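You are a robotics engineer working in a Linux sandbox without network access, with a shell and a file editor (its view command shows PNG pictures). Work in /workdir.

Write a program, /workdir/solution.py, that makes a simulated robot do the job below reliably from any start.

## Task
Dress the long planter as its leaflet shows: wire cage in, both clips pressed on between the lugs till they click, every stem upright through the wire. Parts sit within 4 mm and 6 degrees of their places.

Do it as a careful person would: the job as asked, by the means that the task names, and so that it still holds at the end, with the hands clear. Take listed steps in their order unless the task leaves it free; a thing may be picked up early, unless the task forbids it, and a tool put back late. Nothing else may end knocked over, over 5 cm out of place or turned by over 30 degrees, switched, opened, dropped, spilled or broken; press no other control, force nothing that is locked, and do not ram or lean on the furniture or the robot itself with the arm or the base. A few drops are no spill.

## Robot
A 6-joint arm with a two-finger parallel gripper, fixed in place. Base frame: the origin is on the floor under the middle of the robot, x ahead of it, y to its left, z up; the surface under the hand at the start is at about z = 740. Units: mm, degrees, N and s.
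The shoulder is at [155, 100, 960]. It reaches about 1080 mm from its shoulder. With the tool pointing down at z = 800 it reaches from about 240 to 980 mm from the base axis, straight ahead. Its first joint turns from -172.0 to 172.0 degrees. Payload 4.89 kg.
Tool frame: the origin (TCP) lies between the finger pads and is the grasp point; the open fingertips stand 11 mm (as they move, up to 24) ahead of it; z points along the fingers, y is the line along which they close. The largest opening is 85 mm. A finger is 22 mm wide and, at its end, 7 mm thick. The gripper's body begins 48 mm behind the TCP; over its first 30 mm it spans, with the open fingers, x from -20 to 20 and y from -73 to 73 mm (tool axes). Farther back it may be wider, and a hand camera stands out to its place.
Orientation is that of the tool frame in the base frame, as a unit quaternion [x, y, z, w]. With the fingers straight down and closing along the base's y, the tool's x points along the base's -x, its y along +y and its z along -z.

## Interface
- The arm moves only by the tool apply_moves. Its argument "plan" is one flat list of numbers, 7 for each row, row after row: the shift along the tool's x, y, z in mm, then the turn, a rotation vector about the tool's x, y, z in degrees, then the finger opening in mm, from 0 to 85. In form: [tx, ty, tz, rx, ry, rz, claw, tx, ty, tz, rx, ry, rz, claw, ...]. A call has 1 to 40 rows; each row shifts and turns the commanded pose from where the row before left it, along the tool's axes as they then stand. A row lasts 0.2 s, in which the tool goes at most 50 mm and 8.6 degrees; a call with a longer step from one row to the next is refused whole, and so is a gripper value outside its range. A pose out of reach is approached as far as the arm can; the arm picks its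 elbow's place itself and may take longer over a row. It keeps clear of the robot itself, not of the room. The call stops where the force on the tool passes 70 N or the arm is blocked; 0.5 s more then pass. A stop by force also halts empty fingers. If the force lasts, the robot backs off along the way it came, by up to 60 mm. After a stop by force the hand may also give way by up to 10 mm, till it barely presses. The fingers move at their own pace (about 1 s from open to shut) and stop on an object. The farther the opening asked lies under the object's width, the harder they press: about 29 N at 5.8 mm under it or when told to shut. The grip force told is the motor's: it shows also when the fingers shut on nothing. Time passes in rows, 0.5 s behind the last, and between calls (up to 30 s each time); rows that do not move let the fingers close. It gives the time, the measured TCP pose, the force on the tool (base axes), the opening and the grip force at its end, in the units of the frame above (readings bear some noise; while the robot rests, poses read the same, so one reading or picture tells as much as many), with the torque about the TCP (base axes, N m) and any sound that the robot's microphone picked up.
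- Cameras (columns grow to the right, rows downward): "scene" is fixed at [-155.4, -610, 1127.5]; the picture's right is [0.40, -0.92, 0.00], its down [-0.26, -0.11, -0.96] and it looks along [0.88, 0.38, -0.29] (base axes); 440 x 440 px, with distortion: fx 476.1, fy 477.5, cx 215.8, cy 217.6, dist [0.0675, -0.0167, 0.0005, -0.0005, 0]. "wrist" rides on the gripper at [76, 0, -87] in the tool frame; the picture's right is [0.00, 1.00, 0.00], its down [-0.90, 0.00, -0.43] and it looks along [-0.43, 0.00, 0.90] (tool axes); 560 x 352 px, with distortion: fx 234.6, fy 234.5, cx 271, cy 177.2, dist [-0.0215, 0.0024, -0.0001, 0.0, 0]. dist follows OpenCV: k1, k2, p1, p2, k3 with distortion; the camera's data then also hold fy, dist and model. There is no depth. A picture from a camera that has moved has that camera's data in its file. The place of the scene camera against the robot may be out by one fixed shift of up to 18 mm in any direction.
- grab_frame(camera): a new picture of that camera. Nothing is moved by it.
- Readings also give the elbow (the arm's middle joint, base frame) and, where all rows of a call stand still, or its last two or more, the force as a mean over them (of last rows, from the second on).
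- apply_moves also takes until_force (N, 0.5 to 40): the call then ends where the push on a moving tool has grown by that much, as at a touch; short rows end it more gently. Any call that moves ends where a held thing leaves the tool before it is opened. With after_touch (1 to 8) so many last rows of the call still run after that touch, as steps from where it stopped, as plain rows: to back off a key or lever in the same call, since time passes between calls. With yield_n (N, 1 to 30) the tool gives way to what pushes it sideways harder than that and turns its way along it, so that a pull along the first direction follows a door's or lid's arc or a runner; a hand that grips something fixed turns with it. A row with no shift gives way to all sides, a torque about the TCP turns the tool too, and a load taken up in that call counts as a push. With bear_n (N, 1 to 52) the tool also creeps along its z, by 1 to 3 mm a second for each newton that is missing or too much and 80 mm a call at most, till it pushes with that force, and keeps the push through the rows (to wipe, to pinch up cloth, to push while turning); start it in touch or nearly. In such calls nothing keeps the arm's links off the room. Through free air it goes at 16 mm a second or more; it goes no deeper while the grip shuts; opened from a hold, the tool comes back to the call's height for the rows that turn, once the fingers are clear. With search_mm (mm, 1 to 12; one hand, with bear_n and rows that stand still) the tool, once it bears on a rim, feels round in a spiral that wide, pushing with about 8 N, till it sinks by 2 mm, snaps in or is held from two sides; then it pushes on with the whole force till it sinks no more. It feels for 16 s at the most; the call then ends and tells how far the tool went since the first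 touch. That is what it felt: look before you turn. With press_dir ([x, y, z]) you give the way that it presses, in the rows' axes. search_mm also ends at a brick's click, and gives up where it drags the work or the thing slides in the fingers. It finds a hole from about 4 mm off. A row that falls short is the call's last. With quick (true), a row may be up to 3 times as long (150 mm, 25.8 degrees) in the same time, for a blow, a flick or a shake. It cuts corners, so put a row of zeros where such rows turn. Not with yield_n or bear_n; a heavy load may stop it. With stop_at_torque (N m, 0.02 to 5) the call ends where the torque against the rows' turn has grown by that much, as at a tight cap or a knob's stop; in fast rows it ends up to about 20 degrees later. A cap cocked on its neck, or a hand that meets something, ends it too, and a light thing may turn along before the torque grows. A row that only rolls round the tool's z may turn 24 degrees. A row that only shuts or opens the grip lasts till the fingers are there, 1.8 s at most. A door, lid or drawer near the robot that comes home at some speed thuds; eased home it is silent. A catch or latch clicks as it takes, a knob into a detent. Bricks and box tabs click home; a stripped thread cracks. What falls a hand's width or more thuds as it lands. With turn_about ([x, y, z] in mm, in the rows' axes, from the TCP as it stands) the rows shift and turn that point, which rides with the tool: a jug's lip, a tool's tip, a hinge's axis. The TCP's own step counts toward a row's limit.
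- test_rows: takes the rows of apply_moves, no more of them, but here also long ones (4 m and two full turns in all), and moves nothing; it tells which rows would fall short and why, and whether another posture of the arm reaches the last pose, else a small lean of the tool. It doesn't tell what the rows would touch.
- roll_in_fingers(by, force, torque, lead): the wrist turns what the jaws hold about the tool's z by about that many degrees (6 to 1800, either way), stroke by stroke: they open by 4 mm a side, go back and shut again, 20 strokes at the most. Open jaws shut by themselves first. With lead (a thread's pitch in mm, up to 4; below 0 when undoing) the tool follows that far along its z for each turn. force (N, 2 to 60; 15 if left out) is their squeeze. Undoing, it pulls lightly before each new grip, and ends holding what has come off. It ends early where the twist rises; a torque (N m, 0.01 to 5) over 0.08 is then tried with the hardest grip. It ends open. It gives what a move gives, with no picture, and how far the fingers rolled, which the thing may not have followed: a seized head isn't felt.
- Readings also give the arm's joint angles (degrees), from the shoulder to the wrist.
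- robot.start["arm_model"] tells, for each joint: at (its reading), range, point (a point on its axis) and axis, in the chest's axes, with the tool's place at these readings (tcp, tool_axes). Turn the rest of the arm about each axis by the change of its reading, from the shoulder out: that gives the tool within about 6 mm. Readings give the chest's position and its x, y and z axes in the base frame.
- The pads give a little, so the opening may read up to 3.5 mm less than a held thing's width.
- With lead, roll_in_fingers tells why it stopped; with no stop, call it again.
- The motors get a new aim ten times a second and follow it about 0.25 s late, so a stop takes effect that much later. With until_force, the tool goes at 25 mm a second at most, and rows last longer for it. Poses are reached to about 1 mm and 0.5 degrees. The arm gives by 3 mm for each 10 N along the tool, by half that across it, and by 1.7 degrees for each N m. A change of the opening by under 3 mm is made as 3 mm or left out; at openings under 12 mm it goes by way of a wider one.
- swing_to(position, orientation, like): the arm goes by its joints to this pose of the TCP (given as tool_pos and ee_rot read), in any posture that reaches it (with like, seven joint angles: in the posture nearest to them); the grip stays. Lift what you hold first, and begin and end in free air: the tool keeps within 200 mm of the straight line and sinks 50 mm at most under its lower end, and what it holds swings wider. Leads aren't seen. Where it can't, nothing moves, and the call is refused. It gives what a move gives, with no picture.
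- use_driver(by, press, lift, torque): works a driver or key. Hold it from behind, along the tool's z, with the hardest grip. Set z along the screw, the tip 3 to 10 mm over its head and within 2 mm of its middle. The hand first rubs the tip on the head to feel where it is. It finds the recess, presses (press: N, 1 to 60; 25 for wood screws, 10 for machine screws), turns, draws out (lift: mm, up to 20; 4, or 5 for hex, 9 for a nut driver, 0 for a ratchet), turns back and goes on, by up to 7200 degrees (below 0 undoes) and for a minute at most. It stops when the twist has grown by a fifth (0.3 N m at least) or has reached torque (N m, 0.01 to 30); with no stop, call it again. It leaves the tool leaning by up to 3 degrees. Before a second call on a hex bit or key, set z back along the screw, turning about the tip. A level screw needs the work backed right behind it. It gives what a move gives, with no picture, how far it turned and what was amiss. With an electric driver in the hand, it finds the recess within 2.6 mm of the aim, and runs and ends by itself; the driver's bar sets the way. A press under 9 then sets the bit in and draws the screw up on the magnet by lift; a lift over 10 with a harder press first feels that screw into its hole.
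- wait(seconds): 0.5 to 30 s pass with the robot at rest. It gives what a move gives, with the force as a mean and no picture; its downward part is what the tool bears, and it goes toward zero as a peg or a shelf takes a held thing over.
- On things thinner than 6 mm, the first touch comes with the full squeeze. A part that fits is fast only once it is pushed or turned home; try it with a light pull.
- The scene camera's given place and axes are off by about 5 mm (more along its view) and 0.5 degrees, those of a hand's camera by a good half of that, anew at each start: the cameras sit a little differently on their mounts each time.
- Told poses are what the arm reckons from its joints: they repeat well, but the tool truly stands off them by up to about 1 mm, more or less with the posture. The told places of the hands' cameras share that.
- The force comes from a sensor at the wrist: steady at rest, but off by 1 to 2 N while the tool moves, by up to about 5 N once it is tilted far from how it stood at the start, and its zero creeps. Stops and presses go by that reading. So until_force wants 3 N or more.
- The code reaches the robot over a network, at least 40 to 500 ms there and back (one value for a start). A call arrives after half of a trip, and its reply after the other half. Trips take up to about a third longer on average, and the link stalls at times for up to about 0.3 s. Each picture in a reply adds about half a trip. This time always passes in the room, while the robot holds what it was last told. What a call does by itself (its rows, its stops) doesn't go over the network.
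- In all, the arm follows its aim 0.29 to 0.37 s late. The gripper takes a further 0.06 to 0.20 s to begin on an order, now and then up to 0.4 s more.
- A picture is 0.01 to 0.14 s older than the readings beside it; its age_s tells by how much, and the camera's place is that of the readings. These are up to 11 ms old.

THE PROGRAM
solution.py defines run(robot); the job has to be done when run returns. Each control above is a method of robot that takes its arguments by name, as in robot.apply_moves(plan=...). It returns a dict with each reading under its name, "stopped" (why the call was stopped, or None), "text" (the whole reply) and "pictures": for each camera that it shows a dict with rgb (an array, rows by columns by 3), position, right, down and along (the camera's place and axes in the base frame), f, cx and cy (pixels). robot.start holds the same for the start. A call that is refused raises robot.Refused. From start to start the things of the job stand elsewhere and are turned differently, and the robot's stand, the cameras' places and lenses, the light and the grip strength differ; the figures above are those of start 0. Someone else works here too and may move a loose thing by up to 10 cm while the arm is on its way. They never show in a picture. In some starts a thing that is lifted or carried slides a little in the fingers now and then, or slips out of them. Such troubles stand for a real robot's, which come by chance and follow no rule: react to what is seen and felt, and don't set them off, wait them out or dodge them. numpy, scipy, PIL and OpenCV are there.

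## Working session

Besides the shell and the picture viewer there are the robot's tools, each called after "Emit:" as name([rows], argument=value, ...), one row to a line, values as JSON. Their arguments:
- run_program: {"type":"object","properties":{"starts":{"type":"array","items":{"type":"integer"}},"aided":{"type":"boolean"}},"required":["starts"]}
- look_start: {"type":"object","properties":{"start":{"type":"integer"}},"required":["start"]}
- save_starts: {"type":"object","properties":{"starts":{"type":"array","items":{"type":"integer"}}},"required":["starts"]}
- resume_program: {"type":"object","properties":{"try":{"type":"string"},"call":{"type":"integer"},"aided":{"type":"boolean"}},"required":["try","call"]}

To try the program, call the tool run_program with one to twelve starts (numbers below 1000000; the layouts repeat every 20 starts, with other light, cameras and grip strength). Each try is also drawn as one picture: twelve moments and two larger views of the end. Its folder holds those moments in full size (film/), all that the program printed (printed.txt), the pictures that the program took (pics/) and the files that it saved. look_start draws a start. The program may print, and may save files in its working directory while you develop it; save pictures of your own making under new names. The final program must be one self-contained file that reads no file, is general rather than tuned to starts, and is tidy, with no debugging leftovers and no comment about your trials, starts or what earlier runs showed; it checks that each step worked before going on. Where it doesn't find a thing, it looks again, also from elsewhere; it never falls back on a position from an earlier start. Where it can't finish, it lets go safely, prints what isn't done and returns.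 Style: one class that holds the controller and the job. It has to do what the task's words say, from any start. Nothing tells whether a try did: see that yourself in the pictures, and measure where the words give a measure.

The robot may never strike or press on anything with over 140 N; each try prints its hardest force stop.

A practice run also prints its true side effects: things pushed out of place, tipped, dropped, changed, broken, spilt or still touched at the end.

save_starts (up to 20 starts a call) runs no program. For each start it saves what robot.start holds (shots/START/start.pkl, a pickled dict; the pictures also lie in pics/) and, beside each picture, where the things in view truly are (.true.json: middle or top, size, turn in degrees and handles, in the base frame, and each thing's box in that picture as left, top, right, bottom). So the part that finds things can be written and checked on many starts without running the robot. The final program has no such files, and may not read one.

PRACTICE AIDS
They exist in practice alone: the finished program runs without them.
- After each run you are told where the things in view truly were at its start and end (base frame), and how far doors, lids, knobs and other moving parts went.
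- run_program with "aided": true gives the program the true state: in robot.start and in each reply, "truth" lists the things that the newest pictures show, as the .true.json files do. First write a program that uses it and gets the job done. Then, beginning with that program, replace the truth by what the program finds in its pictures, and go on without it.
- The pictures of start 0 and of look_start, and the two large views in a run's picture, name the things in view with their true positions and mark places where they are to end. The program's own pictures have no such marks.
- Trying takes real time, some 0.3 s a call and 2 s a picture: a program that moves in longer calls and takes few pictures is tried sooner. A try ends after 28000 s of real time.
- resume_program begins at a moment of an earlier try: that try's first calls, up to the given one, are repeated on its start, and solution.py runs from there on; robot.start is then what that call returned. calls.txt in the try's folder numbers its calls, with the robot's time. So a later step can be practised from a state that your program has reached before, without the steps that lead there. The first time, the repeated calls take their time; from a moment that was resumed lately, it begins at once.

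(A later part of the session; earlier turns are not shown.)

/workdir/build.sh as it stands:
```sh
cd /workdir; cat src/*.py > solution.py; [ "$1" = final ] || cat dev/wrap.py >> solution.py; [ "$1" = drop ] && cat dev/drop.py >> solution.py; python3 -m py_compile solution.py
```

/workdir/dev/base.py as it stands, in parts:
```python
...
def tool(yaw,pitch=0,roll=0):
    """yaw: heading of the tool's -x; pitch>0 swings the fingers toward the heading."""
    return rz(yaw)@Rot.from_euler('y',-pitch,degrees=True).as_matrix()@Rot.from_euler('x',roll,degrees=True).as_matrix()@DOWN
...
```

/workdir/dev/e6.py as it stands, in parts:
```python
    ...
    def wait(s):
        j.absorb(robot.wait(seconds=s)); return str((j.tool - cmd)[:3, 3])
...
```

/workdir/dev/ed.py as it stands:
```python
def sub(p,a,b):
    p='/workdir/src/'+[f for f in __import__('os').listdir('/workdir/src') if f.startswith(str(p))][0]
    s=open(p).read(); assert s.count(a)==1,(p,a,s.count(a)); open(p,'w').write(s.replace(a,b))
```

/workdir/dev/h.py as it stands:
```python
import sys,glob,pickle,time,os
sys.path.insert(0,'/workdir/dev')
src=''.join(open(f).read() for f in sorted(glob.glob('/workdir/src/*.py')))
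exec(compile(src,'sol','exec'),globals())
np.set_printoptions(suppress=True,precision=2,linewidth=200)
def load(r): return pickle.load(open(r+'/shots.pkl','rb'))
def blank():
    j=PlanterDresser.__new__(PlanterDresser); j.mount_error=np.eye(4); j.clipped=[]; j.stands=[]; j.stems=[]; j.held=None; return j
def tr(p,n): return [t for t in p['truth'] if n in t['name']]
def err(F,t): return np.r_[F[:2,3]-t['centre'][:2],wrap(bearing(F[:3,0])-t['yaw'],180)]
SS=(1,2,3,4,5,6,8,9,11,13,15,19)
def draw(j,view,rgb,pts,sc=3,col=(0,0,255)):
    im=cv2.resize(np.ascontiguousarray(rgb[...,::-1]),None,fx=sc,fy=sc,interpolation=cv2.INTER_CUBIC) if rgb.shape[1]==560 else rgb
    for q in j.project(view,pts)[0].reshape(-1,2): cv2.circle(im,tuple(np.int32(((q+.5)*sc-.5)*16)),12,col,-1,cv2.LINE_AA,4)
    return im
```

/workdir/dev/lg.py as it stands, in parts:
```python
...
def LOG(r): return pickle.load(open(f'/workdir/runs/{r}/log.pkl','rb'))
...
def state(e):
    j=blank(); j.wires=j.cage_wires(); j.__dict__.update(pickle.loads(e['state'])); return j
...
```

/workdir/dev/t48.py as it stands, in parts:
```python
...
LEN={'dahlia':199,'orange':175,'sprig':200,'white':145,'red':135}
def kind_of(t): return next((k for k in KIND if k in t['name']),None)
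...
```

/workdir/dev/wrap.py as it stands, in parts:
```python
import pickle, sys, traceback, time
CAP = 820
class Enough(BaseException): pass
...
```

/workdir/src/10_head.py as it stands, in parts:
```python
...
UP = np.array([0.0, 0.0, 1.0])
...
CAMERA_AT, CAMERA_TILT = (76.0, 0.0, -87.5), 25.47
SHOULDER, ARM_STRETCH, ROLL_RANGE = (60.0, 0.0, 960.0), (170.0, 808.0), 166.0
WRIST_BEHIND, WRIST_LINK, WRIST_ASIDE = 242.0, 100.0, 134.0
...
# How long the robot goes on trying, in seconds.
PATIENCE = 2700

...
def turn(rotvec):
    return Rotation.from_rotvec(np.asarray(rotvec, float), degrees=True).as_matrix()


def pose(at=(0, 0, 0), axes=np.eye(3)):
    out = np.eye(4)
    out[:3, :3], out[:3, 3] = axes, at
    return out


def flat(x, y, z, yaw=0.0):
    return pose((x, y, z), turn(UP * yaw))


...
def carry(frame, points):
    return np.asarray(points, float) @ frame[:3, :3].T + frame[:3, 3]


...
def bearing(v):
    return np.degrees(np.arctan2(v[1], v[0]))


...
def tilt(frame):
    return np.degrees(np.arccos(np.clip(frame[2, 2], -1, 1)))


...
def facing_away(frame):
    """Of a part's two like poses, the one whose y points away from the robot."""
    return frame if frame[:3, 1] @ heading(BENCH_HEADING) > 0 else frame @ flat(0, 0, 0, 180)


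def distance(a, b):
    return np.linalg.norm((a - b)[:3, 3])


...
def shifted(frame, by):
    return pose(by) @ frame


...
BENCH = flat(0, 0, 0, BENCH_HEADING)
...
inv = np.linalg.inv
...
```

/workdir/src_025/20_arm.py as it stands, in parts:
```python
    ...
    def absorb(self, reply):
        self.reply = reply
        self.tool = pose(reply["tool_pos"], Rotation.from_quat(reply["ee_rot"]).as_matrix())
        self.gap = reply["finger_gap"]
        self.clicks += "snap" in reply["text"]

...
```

```bash
cd /workdir; cat runs/02[456]*/out.txt | grep -o '^.*pressed [01] [-0-9.]*' | sed 's/\[0\.[0-9 .]*\] //g' | awk '{printf "%s | ", $0}' | sed 's/pressed/p/g' | cut -c1-2500; echo; sed -n 3,22p runs/026_start54/out.txt | cut -c1-200; python3 dev/lg.py d 026_start54 74 92 clip | cut -c1-170
```

```text
(0,0) 12.4 (0,1.2) 12.5 (0,-1.2) 9.5 (1.2,0) 9.8 (-1.2,0) 12.2 (1.2,1.2) 12.4 (1.2,-1.2) 3.8 p 1 -0.2 | (0,0) 0.9 p 1 -0.2 | (0,0) 1.0 p 1 -0.3 | (0,0) 0.8 p 1 -0.3 | (0,0) 3.5 p 1 -0.4 | (0,0) 2.7 p 1 -0.2 | (0,0) 0.9 p 1 -2.0 | (0,0) 5.3 p 1 -1.2 | (0,0) 10.4 (0,1.2) 1.1 p 1 -0.1 | (0,0) 1.3 p 1 0.1 | (0,0) 1.1 p 1 -0.1 | (0,0) 4.7 p 1 -0.1 | (0,0) 0.8 p 1 -0.2 | (0,0) 4.5 p 1 -0.5 | (0,0) 10.2 (0,1.2) 12.3 (0,-1.2) 0.6 p 1 -0.5 | (0,0) 0.9 p 1 -0.4 | (0,0) 1.0 p 1 -0.4 | (0,0) 0.9 p 1 -0.4 | (0,0) 0.7 p 1 -2.7 | (0,0) 0.8 p 1 -2.5 | (0,0) 9.0 (0,1.2) 0.8 p 1 -2.8 | (0,0) 12.7 (0,1.2) 12.2 (0,-1.2) 1.0 p 1 -1.9 | (0,0) 11.0 (0,1.2) 12.8 (0,-1.2) 11.1 (1.2,0) 12.8 (-1.2,0) 11.5 (1.2,1.2) 13.3 (1.2,-1.2) 3.0 p 1 -0.2 | (0,0) 1.3 p 1 -0.1 | (0,0) 5.1 p 1 3.6 | (0,0) 0.8 p 1 -0.3 | (0,0) 10.4 (0,1.2) 12.4 (0,-1.2) 0.7 p 1 -0.3 | (0,0) 12.4 (0,1.2) 12.5 (0,-1.2) 12.1 (1.2,0) 12.5 (-1.2,0) 11.6 (1.2,1.2) 12.5 (1.2,-1.2) 10.5 (-1.2,1.2) 11.8 (-1.2,-1.2) 10.4 (0,2.4) 12.2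 (0,-2.4) 9.9 (2.4,0) 12.5 (-2.4,0) 11.2 (1.2,2.4) 12.7 (1.2,-2.4) -0.1 p 0 -1.8 | (0,0) 1.0 p 1 -2.8 | (0,0) 0.7 p 1 -2.4 | (0,0) 1.1 p 1 -2.8 | (0,0) 11.3 (0,1.2) 12.7 (0,-1.2) 1.0 p 1 -2.3 | (0,0) 1.2 p 1 -0.1 | (0,0) 5.8 p 1 -0.4 | (0,0) 1.5 p 1 -0.2 | (0,0) 13.0 (0,1.2) 9.7 (0,-1.2) 15.4 (1.2,0) 12.6 (-1.2,0) 13.4 (1.2,1.2) 3.8 p 1 2.8 | (0,0) 11.1 (0,1.2) 12.8 (0,-1.2) 2.9 p 1 -0.3 | (0,0) 8.8 (0,1.2) 1.0 p 1 -0.4 | (0,0) 7.6 (0,1.2) 10.1 (0,-1.2) 7.8 (1.2,0) 10.6 (-1.2,0) 4.8 p 1 -0.2 | (0,0) 10.1 (0,1.2) 11.5 (0,-1.2) 2.4 p 1 -2.7 | (0,0) 0.8 p 1 -2.2 | (0,0) 0.7 p 1 -0.6 | (0,0) 1.2 p 1 -0.1 | (0,0) 0.8 p 1 -0.5 | (0,0) 11.0 (0,1.2) 12.8 (0,-1.2) 1.4 p 1 -0.0 | (0,0) 10.7 (0,1.2) 0.8 p 1 -0.2 | (0,0) 0.8 p 1 -0.6 | (0,0) 1.1 p 1 0.0 | (0,0) 2.7 p 1 -0.1 | (0,0) 5.3 p 1 -0.6 | (0,0) 14.3 (0,1.2) 9.7 (0,-1.2) 4.8 p 1 3.1 | (0,0) 14.0 (0,1.2) 12.7 (0,-1.2) 14.4 (1.2,0) 15.7 (-1.2,0) 16.5 (1.2,1.2) 6.5 p 1 5.0 | (0,0) 1.0 p 1 -0.1 | (0,0) 0.8 p 1 -2.4 | (0,0) 10.6 (0,1.2) 12.0 (0,-1.2) 0.7 p 1 -2.1 | (0,0) 0.8 p 1 -0.8 | (0,0) 4.5 p 1 3.5 | (0,0) 8.2 (0,1.2) 12.5 (0,-1.2) 0.9 p 1 -0.1 | (0,0) 0.8 p 1 -0.5 | (0,0) 10.5 (0,1.2) 12.7 (0,-1.2) 5.6 p 1 -0.3 | (0,0) 1.2 p 1 0.1 | (0,0) 1.1 p 1 -0.3 | (0,0) 0.8 p 1 -0.4 | (0,0) 0.8 p 1 -0.5 | (0,0) 0.6 p 1 -0.6 | (0,0) 1.3 p 1 0.0 | (0,0) 10.0 (0,1.2) 12.8 (0,-1.2) 1.0 p 1 -0.3 | (0,0) 0.9 p 1 -0.3 | (0,0) 10.7 (0,1.2) 12.4 (0,-1.2) 0.6 p 1 -0.5 | 

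planter 0.58 0.4
cage hold [ 0.5 -0.1  1.   0.3  0.1 -0.2] 0.64
cage z 1.7
find planter 0.76 0.7
cage [0.3 0.1 5.5]
stems sdwwrroorwwsr
find planter 0.76 0.3
find clip 0.64 2.7
[0.62 0.6 0.84] (0,0) 5.3 pressed 1 -0.6 [-2.4  3.8  2.4]
find planter 0.77 0.4
find clip 0.65 4.0
the second clip: the arm was stopped: stopped in row 4: the held thing left the tool; the commanded pose is now the measured one
find planter 0.75 0.2
find clip 0.65 4.3
[0.51 0.1 0.45] (0,0) 8.8 (0,1.2) 8.6 (0,-1.2) 8.8 (1.2,0) 8.8 (-1.2,0) 8.8 (1.2,1.2) 8.7 (1.2,-1.2) 14.7 (-1.2,1.2) 8.8 (-1.2,-1.2) 8.7 (0,2.4) 10.4 (0,-2.4) 15.1 (2.4,0) 13.9 (-2.4,0) 12.1 (1.2,2.4)
find planter 0.76 1.1
find clip 0.66 4.9
[0.51 0.2 0.50] (0,0) 14.3 (0,1.2) 9.7 (0,-1.2) 4.8 pressed 1 3.1 [ 0.5 -0.4  1.7]
find planter 0.83 0.2
d (45, 130) room 21 gauge 1.6 [0.5 0. ] -0.6 [0.43 0.3 0.65] room 19 0/0 [ 0.2 -0.1  0.3] [0.37 0.4 0.62] => d 2 [ 0.3 -1.7] 2.9 -107 True
 74 feel<pick_up<take_clip<set_clip<<lambd uvz  494.8   -3.3  781.9 r  14 s 20 F[ 1 -1  0] g46.0   [672 127 831] y-142 t0
 75 grip<pick_up<take_clip<set_clip<<lambd uvz  494.8   -3.3  781.9 r  14 s 20 F[0 0 0] g28.0   [672 127 831] y-142 t0
 76 ferry<set_clip<<lambda><persist<dress  uvz  494.6   16.8  805.3 r  14 s 20 F[1 0 0] g0.0 stopped in row 4: the held thing left the tool; the commande  [672 127 831] y
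 77 grip<let_go<put_down<persist<dress     uvz  494.7   17.1  805.2 r  14 s 20 F[ 0 -1  0] g14.8   [672 127 831] y-142 t0
 78 let_go<put_down<persist<dress          uvz  486.1   15.3  828.6 r  14 s 20 F[0 0 0] g14.8   [672 127 831] y-142 t0
 79 let_go<put_down<persist<dress          uvz  486.4   15.8  883.8 r  14 s 20 F[ 0 -1  0] g14.8   [672 127 831] y-142 t0
 80 travel<look<find<locate_planter<set_cl uvz  737.5  230.9  990.8 r   0 s 14 F[0 0 0] g14.8   [672 127 831] y-142 t0
 81 snap<look<find<locate_planter<set_clip [672 127 831] y-142 t0
 82 travel<look<overviews<sightings<find<t uvz  571.5  218.2 1198.3 r   0 s  2 F[0 0 0] g14.8   [672 127 831] y-142 t0
 83 snap<look<overviews<sightings<find<tak [672 127 831] y-142 t0
 84 travel<look<find<take_clip<set_clip<<l uvz  550.9    1.6  989.7 r  -0 s 14 F[0 1 0] g14.8   [672 127 831] y-142 t0
 85 snap<look<find<take_clip<set_clip<<lam [672 127 831] y-142 t0
 86 travel<pick_up<take_clip<set_clip<<lam uvz  493.3   -3.5  863.0 r  13 s 20 F[ 1 -1  0] g46.0   [672 127 831] y-142 t0
 87 snap<pick_up<take_clip<set_clip<<lambd [672 127 831] y-142 t0
 88 feel<pick_up<take_clip<set_clip<<lambd uvz  493.1   -3.2  782.3 r  13 s 20 F[ 1 -1  0] g46.0   [672 127 831] y-142 t0
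 89 grip<pick_up<take_clip<set_clip<<lambd uvz  493.1   -3.2  782.2 r  13 s 20 F[0 0 0] g28.0   [672 127 831] y-142 t0
 90 ferry<set_clip<<lambda><persist<dress  uvz  696.0  329.6  886.6 r  83 s 20 F[1 0 0] g28.0   [672 127 831] y-142 t0
 91 snap<set_clip<<lambda><persist<dress   [672 127 831] y-142 t0
 92 set_clip<<lambda><persist<dress        uvz  695.8  329.5  872.2 r  83 s 20 F[1 0 0] g28.0   [672 127 831] y-142 t0
```

```bash
cd /workdir; grep -l 'pressed 0' runs/02[2456]*/out.txt; f=$(grep -l 'pressed 0' runs/02[456]*/out.txt | head -1); grep -A4 'pressed 0' $f | cut -c1-100,230-400; r=$(echo $f | cut -d/ -f2); python3 dev/lg.py d $r 50 130 clip | grep 'set_clip' | grep -v '^... set_clip\|travel\|snap<' | tail -22 | cut -c1-100,140-220
```

```text
runs/025_start42/out.txt
[0.55 0.8 0.41] (0,0) 12.4 (0,1.2) 12.5 (0,-1.2) 12.1 (1.2,0) 12.5 (-1.2,0) 11.6 (1.2,1.2) 12.5 (1.2pressed 0 -1.8 [-0.3  0.7  1. ]
the first clip: the arm fell short of a pose
find planter 0.80 0.2
find clip 0.70 1.8
right clip (90, 5.0) 5.0 [-34, -10]
 59 grip<ferry<set_clip<<lambda><persist<d uvz  458.8  437.5  796.6 r   2 s 20 F[-1  0  0] g35.9   [
 60 ferry<set_clip<<lambda><persist<dress  uvz  458.8  437.5  796.6 r   2 s 20 F[-1  0 -1] g35.9   [
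 88 feel<pick_up<take_clip<set_clip<<lambd uvz  518.2  -16.6  782.9 r -35 s 20 F[0 0 0] g46.0   [529
 89 grip<pick_up<take_clip<set_clip<<lambd uvz  518.2  -16.7  783.2 r -35 s 20 F[0 0 0] g27.9   [529
 90 ferry<set_clip<<lambda><persist<dress  uvz  681.7  143.0  887.4 r -89 s 20 F[0 0 0] g27.9   [529
 93 feel<set_clip<<lambda><persist<dress   uvz  682.1  143.3  869.8 r -89 s 20 F[0 0 0] g27.9 stoppeed by as much a  [529 -25 747] y100 t90
 95 feel<set_clip<<lambda><persist<dress   uvz  682.3  143.0  869.9 r -90 s 20 F[0 0 0] g27.9 stoppeed by as much a  [529 -25 747] y100 t90
 97 feel<set_clip<<lambda><persist<dress   uvz  682.3  144.5  869.5 r -89 s 20 F[0 0 0] g27.9 stoppeed by as much a  [529 -25 747] y100 t90
 99 feel<set_clip<<lambda><persist<dress   uvz  680.4  144.0  869.9 r -89 s 20 F[0 0 0] g27.9 stoppeed by as much a  [529 -25 747] y100 t90
101 feel<set_clip<<lambda><persist<dress   uvz  683.9  143.7  869.0 r -90 s 20 F[0 0 0] g27.9 stoppeed by as much a  [529 -25 747] y100 t90
103 feel<set_clip<<lambda><persist<dress   uvz  681.0  142.6  869.9 r -89 s 20 F[0 0 0] g27.9 stoppeed by as much a  [529 -25 747] y100 t90
105 feel<set_clip<<lambda><persist<dress   uvz  680.9  146.0  867.9 r -89 s 20 F[0 0 0] g27.9 stoppeed by as much a  [529 -25 747] y100 t90
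107 feel<set_clip<<lambda><persist<dress   uvz  683.6  141.6  869.2 r -89 s 20 F[-1  0  0] g27.9 stoanged by as much a  [529 -25 747] y100 t90
109 feel<set_clip<<lambda><persist<dress   uvz  683.3  145.5  867.8 r -90 s 20 F[0 1 1] g27.9 stoppeed by as much a  [529 -25 747] y100 t90
111 feel<set_clip<<lambda><persist<dress   uvz  682.4  140.9  869.6 r -89 s 20 F[-1  0  0] g27.9 stoanged by as much a  [529 -25 747] y100 t90
113 feel<set_clip<<lambda><persist<dress   uvz  682.4  146.1  867.3 r -89 s 20 F[0 0 0] g27.9 stoppeed by as much a  [529 -25 747] y100 t90
115 feel<set_clip<<lambda><persist<dress   uvz  680.0  143.3  869.9 r -89 s 20 F[-1  0  1] g27.9 stoanged by as much a  [529 -25 747] y100 t90
117 feel<set_clip<<lambda><persist<dress   uvz  684.3  143.6  868.6 r -89 s 20 F[0 0 0] g27.9 stoppeed by as much a  [529 -25 747] y100 t90
119 feel<set_clip<<lambda><persist<dress   uvz  681.3  142.1  870.1 r -90 s 20 F[0 0 1] g27.9 stoppeed by as much a  [529 -25 747] y100 t90
121 feel<set_clip<<lambda><persist<dress   uvz  680.5  146.1  857.3 r -90 s 20 F[0 1 0] g27.9 stoppeged by as much   [529 -25 747] y100 t90
122 feel<set_clip<<lambda><persist<dress   uvz  681.5  145.9  855.6 r -89 s 20 F[0 1 1] g27.9 stoppeged by as much   [529 -25 747] y100 t90
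123 feel<set_clip<<lambda><persist<dress   uvz  681.2  143.9  848.6 r -89 s 20 F[-7  1 31] g27.6   [
```

```bash
cd /workdir; python3 dev/lg.py d 025_start42 121 132 | cut -c1-190; python3 dev/lg.py s "025_start42:85,87,91,130" 1.4 2
```

```text
121 feel<set_clip<<lambda><persist<dress   uvz  680.5  146.1  857.3 r -90 s 20 F[0 1 0] g27.9 stopped in row 20: the force on the tool changed by as much  
122 feel<set_clip<<lambda><persist<dress   uvz  681.5  145.9  855.6 r -89 s 20 F[0 1 1] g27.9 stopped in row 18: the force on the tool changed by as much  
123 feel<set_clip<<lambda><persist<dress   uvz  681.2  143.9  848.6 r -89 s 20 F[-7  1 31] g27.6  
124 ferry<put_down<persist<dress           uvz  517.4  -14.8  789.4 r -36 s 20 F[0 0 0] g29.6  
125 grip<persist<dress                     uvz  517.5  -14.7  789.4 r -36 s 20 F[0 0 0] g45.2  
126 travel<look<find<locate_planter<set_cl uvz  733.4  243.2  986.3 r   0 s 14 F[0 0 0] g45.2  
127 snap<look<find<locate_planter<set_clip
128 travel<look<overviews<sightings<find<t uvz  571.2  218.9 1197.5 r   0 s  2 F[0 0 0] g45.2  
129 snap<look<overviews<sightings<find<tak
130 travel<look<find<take_clip<set_clip<<l uvz  579.0  -21.2  987.5 r  -0 s 14 F[0 0 0] g45.2  
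131 snap<look<find<take_clip<set_clip<<lam
132 travel<pick_up<right_clip<take_clip<se uvz  536.8  -30.0  843.8 r -34 s  0 F[0 0 0] g45.2  Traceback (most recent call last):
  File "/workdir/dev/lg.py", line 40, in <module>
    if a[1]=='s': show([(x.split(':')[0],int(n)) for x in a[2].split() for n in x.split(':')[1].split(',')],float(a[3]),int(a[4]),eval(a[5]) if len(a)>5 else None)
                  ~~~~^^^^^^^^^^^^^^^^^^^^^^^^^^^^^^^^^^^^^^^^^^^^^^^^^^^^^^^^^^^^^^^^^^^^^^^^^^^^^^^^^^^^^^^^^^^^^^^^^^^^^^^^^^^^^^^^^^^^^^^^^^^^^^^^^^^^^^^^^^^^^
  File "/workdir/dev/lg.py", line 24, in show
    im=pic(r,n)['rgb'][...,::-1]
       ~~~^^^^^
  File "/workdir/dev/lg.py", line 12, in pic
    f=PICS(r)[n]
      ~~~~~~~^^^
KeyError: 130
```

View /workdir/v/a.png

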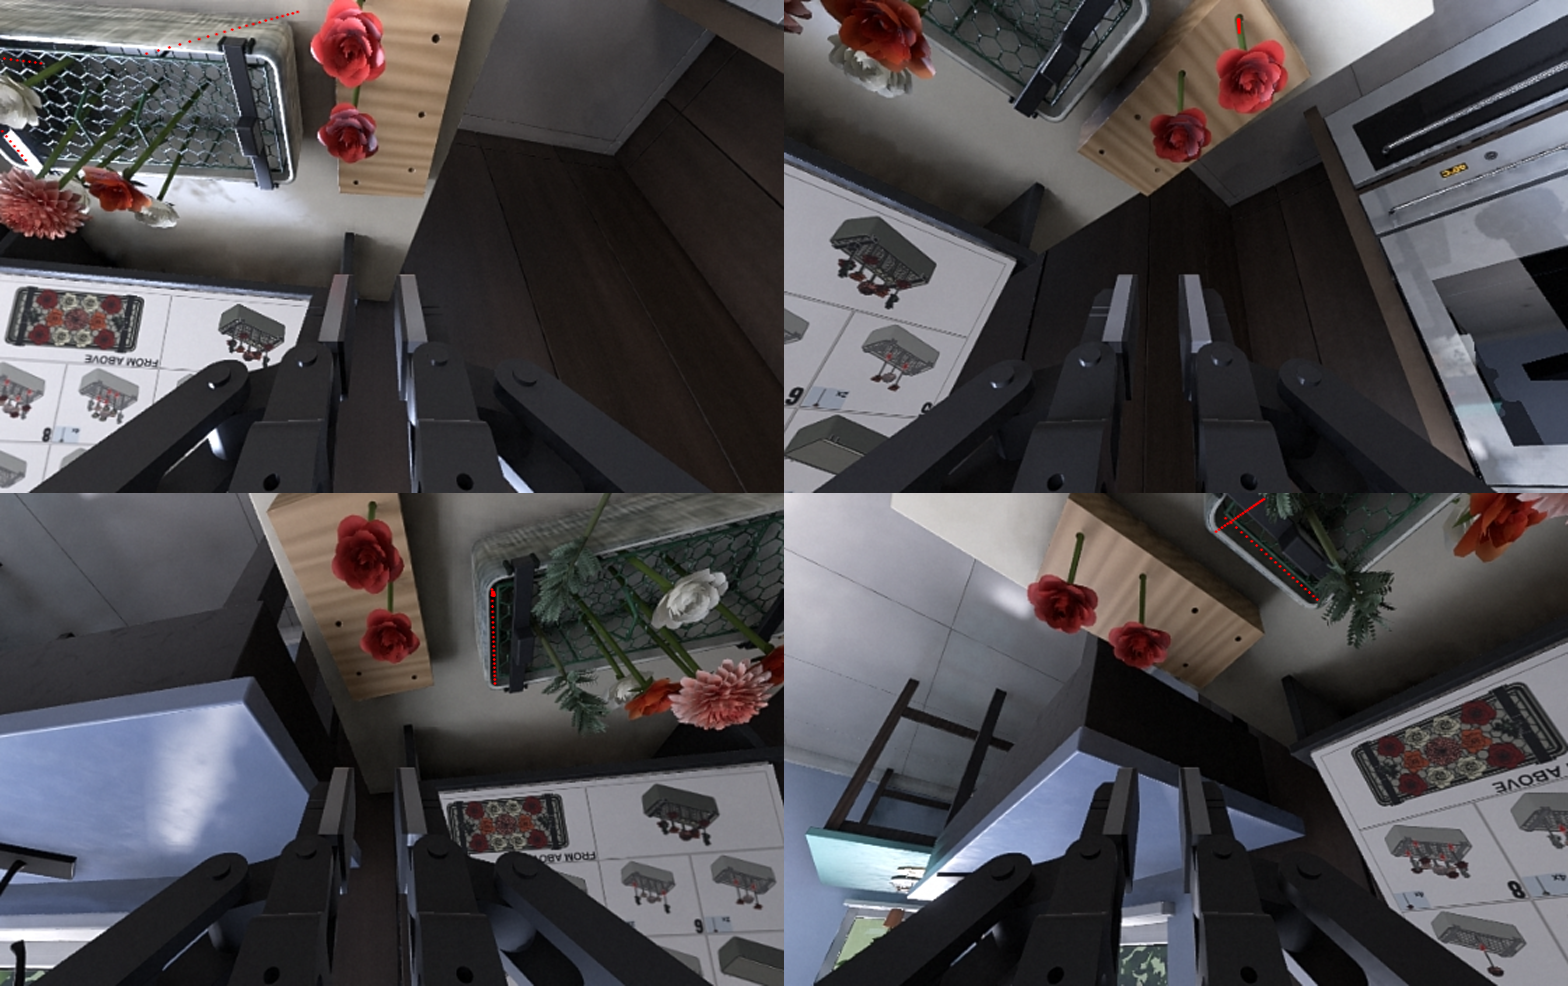

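```bash
cd /workdir; python3 dev/lg.py s "025_start42:85,87,91,131" 1.0 2
```

```text
(no output)
```

View /workdir/v/a.png

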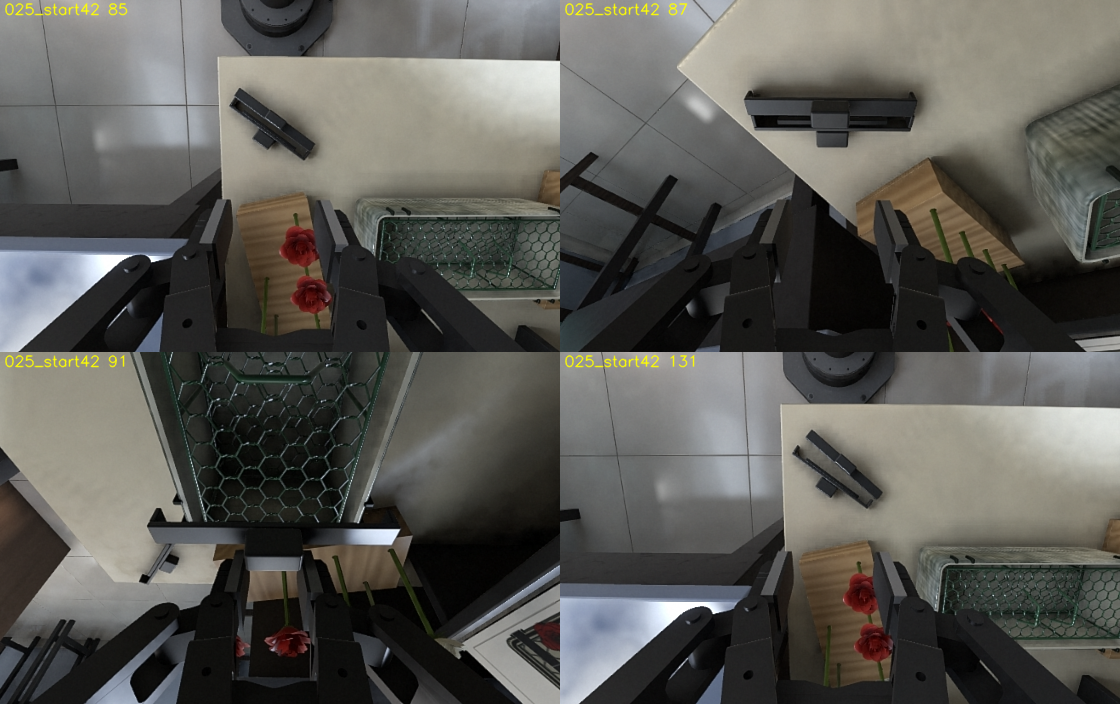

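```bash
cd /workdir; cat > dev/t55.py <<'E'
exec(open('/workdir/dev/t48.py').read().split("if __name__")[0])
rows=[]
for r in sys.argv[1:]:
    L=LOG(r); j=state(L[-1]); T=max([e['truth'] for e in L if e['truth']][-6:],key=len)
    P=next(t for t in T if 'planter' in t['name'])
    for s in j.stems:
        if not s.cell: continue
        c=carry(s.pose,UP*LEN[s.kind]/2); t=min((t for t in T if kind_of(t)==s.kind),key=lambda t:np.linalg.norm(c-t['centre']))
        f=(inv(j.cage)@s.pose)[:2,3]-s.cell; fp=(inv(j.planter)@s.pose)[:2,3]-s.cell
        rows.append((tilt(s.pose),t['tilt'],np.linalg.norm(f),np.linalg.norm(fp),np.linalg.norm((c-t['centre'])[:2]),s.cell[1]))
        if t['tilt']>=6 or tilt(s.pose)>5.3 or np.linalg.norm(fp)>4: print(r[-2:],s.kind,s.cell,'mine %.1f true %d foot'%(tilt(s.pose),t['tilt']),f.round(1),fp.round(1),(inv(j.planter)@j.cage)[:2,3].round(1))
R=np.array(rows); print(len(R),'tilt err',(R[:,0]-R[:,1]).mean(),(R[:,0]-R[:,1]).std(),'centre err',R[:,4].mean(),'foot',np.percentile(R[:,2],[50,90,99]),np.percentile(R[:,3],[50,90,99]))
print(np.bincount(R[:,1].astype(int)))
E
python3 dev/t55.py $(ls runs | grep '^026')
```

```text
53 orange (np.float64(-45.0), 0.0) mine 2.0 true 2 foot [ 1.9 -3.2] [ 1.6 -4.3] [-0.3 -1.1]
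54 white (np.float64(-22.5), 39.0) mine 5.9 true 6 foot [0.5 2.7] [0.8 2.6] [ 0.1 -0.3]
56 orange (np.float64(45.0), 0.0) mine 5.9 true 5 foot [-4.1 -2.2] [-5.5 -4.1] [-1.3 -1.5]
56 sprig (np.float64(90.0), 0.0) mine 3.2 true 4 foot [-1.1 -1. ] [-2.5 -3.2] [-1.3 -1.5]
56 white (np.float64(22.5), -39.0) mine 3.6 true 4 foot [-1.8 -0.4] [-3.5 -2.1] [-1.3 -1.5]
56 white (np.float64(-22.5), -39.0) mine 3.5 true 4 foot [-2.5 -0.9] [-4.1 -2.2] [-1.3 -1.5]
56 red (np.float64(-67.5), -39.0) mine 5.2 true 5 foot [ 2.4 -2.9] [ 0.8 -3.9] [-1.3 -1.5]
57 orange (np.float64(-45.0), 0.0) mine 4.8 true 6 foot [ 0.1 -2. ] [ 0.  -2.4] [-0.1 -0.4]
57 white (np.float64(22.5), 39.0) mine 5.3 true 6 foot [2.  2.1] [1.9 1.7] [-0.1 -0.4]
57 red (np.float64(67.5), -39.0) mine 5.1 true 6 foot [ 0.7 -2.8] [ 0.6 -3.2] [-0.1 -0.4]
59 sprig (np.float64(90.0), 0.0) mine 2.4 true 3 foot [ 1.  -1.5] [ 2.1 -3.7] [ 1.1 -1.7]
63 red (np.float64(-67.5), 39.0) mine 3.3 true 4 foot [-3.   0.7] [-4.6  1.6] [-1.7  0.7]
156 tilt err -0.27099566323415075 0.6383092135442737 centre err 1.3165540752134133 foot [1.46 2.61 3.76] [2.17 3.55 4.73]
[ 0  4 26 63 46 13  4]
```

```bash
cd /workdir; ls start0 start0/pics shots/0 shots/0/pics; python3 -c "
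import json,glob
for f in glob.glob('shots/0/pics/*scene*.true.json'):
    d=json.load(open(f)); print(type(d), len(d)); 
    for t in (d if isinstance(d,list) else d['things'])[:4]: print(t)
    print([k for k in d] if isinstance(d,dict) else [t['name'] for t in d])
"
```

```text
shots/0:
pics
start.pkl

shots/0/pics:
000_scene.json
000_scene.png
000_scene.true.json
000_wrist.json
000_wrist.png
000_wrist.true.json

start0:
pics

start0/pics:
000_scene.json
000_scene.png
000_wrist.json
000_wrist.png
<class 'dict'> 2
{'name': 'long planter', 'centre': [653.0, -328.0, 783.0], 'size': [270.0, 130.0, 87.0], 'yaw': -149.0, 'tilt': 0, 'foot_top_z': [740.0, 827.0], 'box': [216, 217, 308, 310]}
{'name': 'wire cage', 'centre': [509.0, -208.0, 790.0], 'size': [246.0, 101.0, 100.0], 'yaw': -135.0, 'tilt': 0, 'foot_top_z': [740.0, 840.0], 'box': [122, 235, 217, 338]}
{'name': 'tall pink dahlia', 'centre': [722.0, -39.0, 845.0], 'size': [49.0, 47.0, 199.0], 'yaw': -136.0, 'tilt': 3, 'foot_top_z': [744.0, 946.0], 'box': [133, 158, 158, 228]}
{'name': 'tall orange ranunculus', 'centre': [767.0, -86.0, 833.0], 'size': [37.0, 39.0, 175.0], 'yaw': -136.0, 'tilt': 3, 'foot_top_z': [745.0, 922.0], 'box': [165, 167, 184, 225]}
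['time_s', 'things']
```

View /workdir/runs/026_start56/film.png

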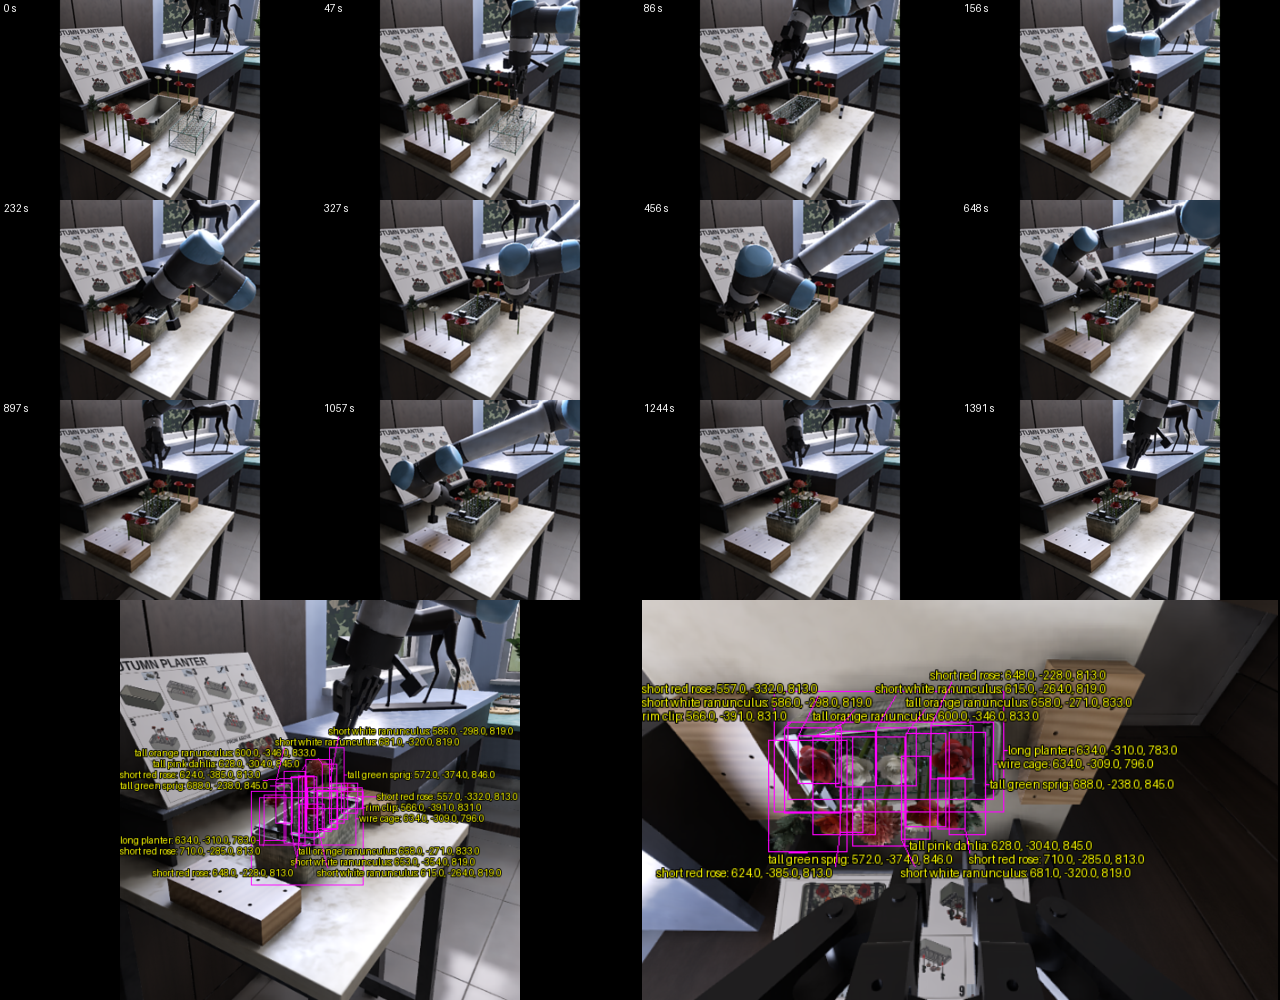

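```bash
cd /workdir; cat > dev/t56.py <<'E'
exec(open('/workdir/dev/t48.py').read().split("if __name__")[0])
A=[]
for r in sys.argv[1:]:
    L=LOG(r); o=r[-6:]
    def rel(e):
        T=e['truth'] or []; P=[t for t in T if 'planter' in t['name']]; C=[t for t in T if 'cage' in t['name']]
        if P and C: return carry(inv(facing_away(flat(*P[0]['centre'][:2],740,P[0]['yaw']))),C[0]['centre'])[:2]
    a=next(e for e in L if 'take_stock' in e['where']); b=next((e for e in L if 'take_stem' in e['where']),None)
    if b is None: continue
    z=[e for e in L if rel(e) is not None][-1]; row=[]
    for e in (a,b,z):
        j=state(e); m=(inv(j.planter)@j.cage); o+=' | %s %.1f true %s'%(m[:2,3].round(1),bearing(m[:3,0]),None if rel(e) is None else rel(e).round(1)); row+=[*m[:2,3],*(rel(e) if rel(e) is not None else [np.nan]*2)]
    A.append(row); 
    if r>'026': print(o)
print(np.nanmean(A,0),np.nanstd(A,0))
E
python3 dev/t56.py $(ls runs | grep '^02[2456]')
```

```text
tart52 | [-0.1  0.2] -0.2 true [-0.8  0.6] | [-1.  0.] -0.2 true [-0.8  0.6] | [-0.8 -0.3] -0.1 true [-0.8  0.6]
tart53 | [-0.7 -0.6] 0.0 true [-1.4 -1.4] | [-0.5 -0.7] 0.1 true [-2.1 -0.7] | [-0.3 -1.1] -0.1 true [-2.1 -0.7]
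tart54 | [0.3 0.1] 0.0 true [0. 0.] | [ 0.3 -0.2] -0.1 true [0. 0.] | [ 0.1 -0.3] -0.3 true [0. 0.]
tart55 | [-0.  -0.3] -0.0 true [-1.4  0.1] | [-0.  -0.5] -0.1 true [-0.8 -0.6] | [0.2 0.2] -0.2 true [-0.6  0.8]
tart56 | [-0.1 -0.3] 0.1 true [0. 0.] | [-1.2 -0.3] 0.1 true [0. 0.] | [-1.3 -1.5] -0.5 true [-0.8 -0.6]
tart57 | [-0.3 -0.5] 0.1 true [-0.7 -0.7] | [-0.3 -0.7] 0.1 true [-0.7 -0.7] | [-0.1 -0.4] -0.0 true [-1.4  0. ]
tart58 | [-0.6 -0.9] -0.0 true [-2.1 -0.9] | [-0.5 -1. ] -0.1 true [-1.3 -1.5] | [-0.1 -1.5] -0.2 true [-1.3 -1.5]
tart59 | [ 0.1 -0.3] -0.4 true [-1.4  0.1] | [-0.2 -0.4] -0.4 true [-0.7  0.8] | [ 1.1 -1.7] -0.3 true [ 0.7 -0.8]
tart60 | [ 1.  -0.1] -0.1 true [-0.  0.] | [ 0.9 -0.3] -0.0 true [-0.  0.] | [ 1.1 -0. ] -0.1 true [-0.  0.]
tart61 | [-0.1  0.1] 0.1 true [-1.4  0.2] | [-2.2  0. ] 0.1 true [-1.4  0.2] | [-1.9  0.1] 0.1 true [-1.4  0.2]
tart62 | [ 0.5 -1. ] 0.1 true [-0.7 -0.7] | [ 0.6 -1.2] -0.0 true [-0.7 -0.7] | [ 0.8 -1.1] -0.2 true [ 0.  -1.4]
tart63 | [-0.3  1.2] 0.2 true [-1.1  1.7] | [-2.2  1.3] 0.1 true [-1.1  1.7] | [-1.7  0.7] -0.2 true [-1.1  1.7]
[-0.02 -0.2  -0.81 -0.15 -0.48 -0.34 -0.75 -0.15 -0.3  -0.44 -0.78 -0.03] [0.46 0.47 0.57 0.69 0.86 0.49 0.5  0.68 0.93 0.87 0.62 0.94]
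```

```bash
cd /workdir; cat > /tmp/e.py <<'E'
exec(open('/workdir/dev/ed.py').read())
sub(10,"(170.0, 808.0)","(186.0, 808.0)")
sub(10,"PATIENCE = 2700","PATIENCE = 3600")
E
python3 /tmp/e.py; cp dev/drop.py dev/drop_stems.py; cat > dev/drop.py <<'E'

class PlanterDresser(PlanterDresser):
    done = ()
    def attempt(self, goals, pace, **options):
        if not hasattr(self, 'rng'): self.rng = np.random.default_rng(int(self.robot.start['pictures']['wrist']['rgb'].sum()))
        if self.held and 20 < self.gap < 40 and sys._getframe(2).f_code.co_name == 'ferry' and sys._getframe(3).f_code.co_name == 'set_clip' and len(self.clipped) not in self.done:
            self.done += (len(self.clipped),)
            lengths = np.cumsum([distance(a, b) for a, b in zip([self.tool, *goals], goals)])
            at = self.rng.uniform(40, 300) if not self.clipped else min(lengths[-1] - self.rng.uniform(-60, 120), lengths[-1] - 0.1)
            k = int(np.searchsorted(lengths, at))
            a = ([self.tool, *goals])[k]; part = 1 - (lengths[k] - at) / max(distance(a, goals[k]), 1e-6)
            super().attempt([*goals[:k], shifted(a, (goals[k] - a)[:3, 3] * part)], pace)
            if not self.clipped:
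                t = pose(self.tool[:3, 3] + UP * 8, turn(UP * self.rng.uniform(-50, 50)) @ self.tool[:3, :3] @ turn((0, 55, 0)))
                super().attempt([t], pace)
            print('\nDROP at %d/%d' % (at, lengths[-1]), carry(inv(BENCH), (self.tool @ self.held.hold)[:3, 3]).round(), end=' ')
            self.opening = self.gap + 10
            self.absorb(self.robot.apply_moves(plan=[0.0] * 6 + [self.opening]))
            self.absorb(self.robot.wait(seconds=1.0))
            self.opening, self.gap = 0, 0
            return 'forced drop'
        return super().attempt(goals, pace, **options)
    def take_stem(self, *a): raise Enough()
E
sed -i 's/^CAP = 820/CAP = 190/' dev/wrap.py; sh build.sh drop
```

```text
(no output)
```

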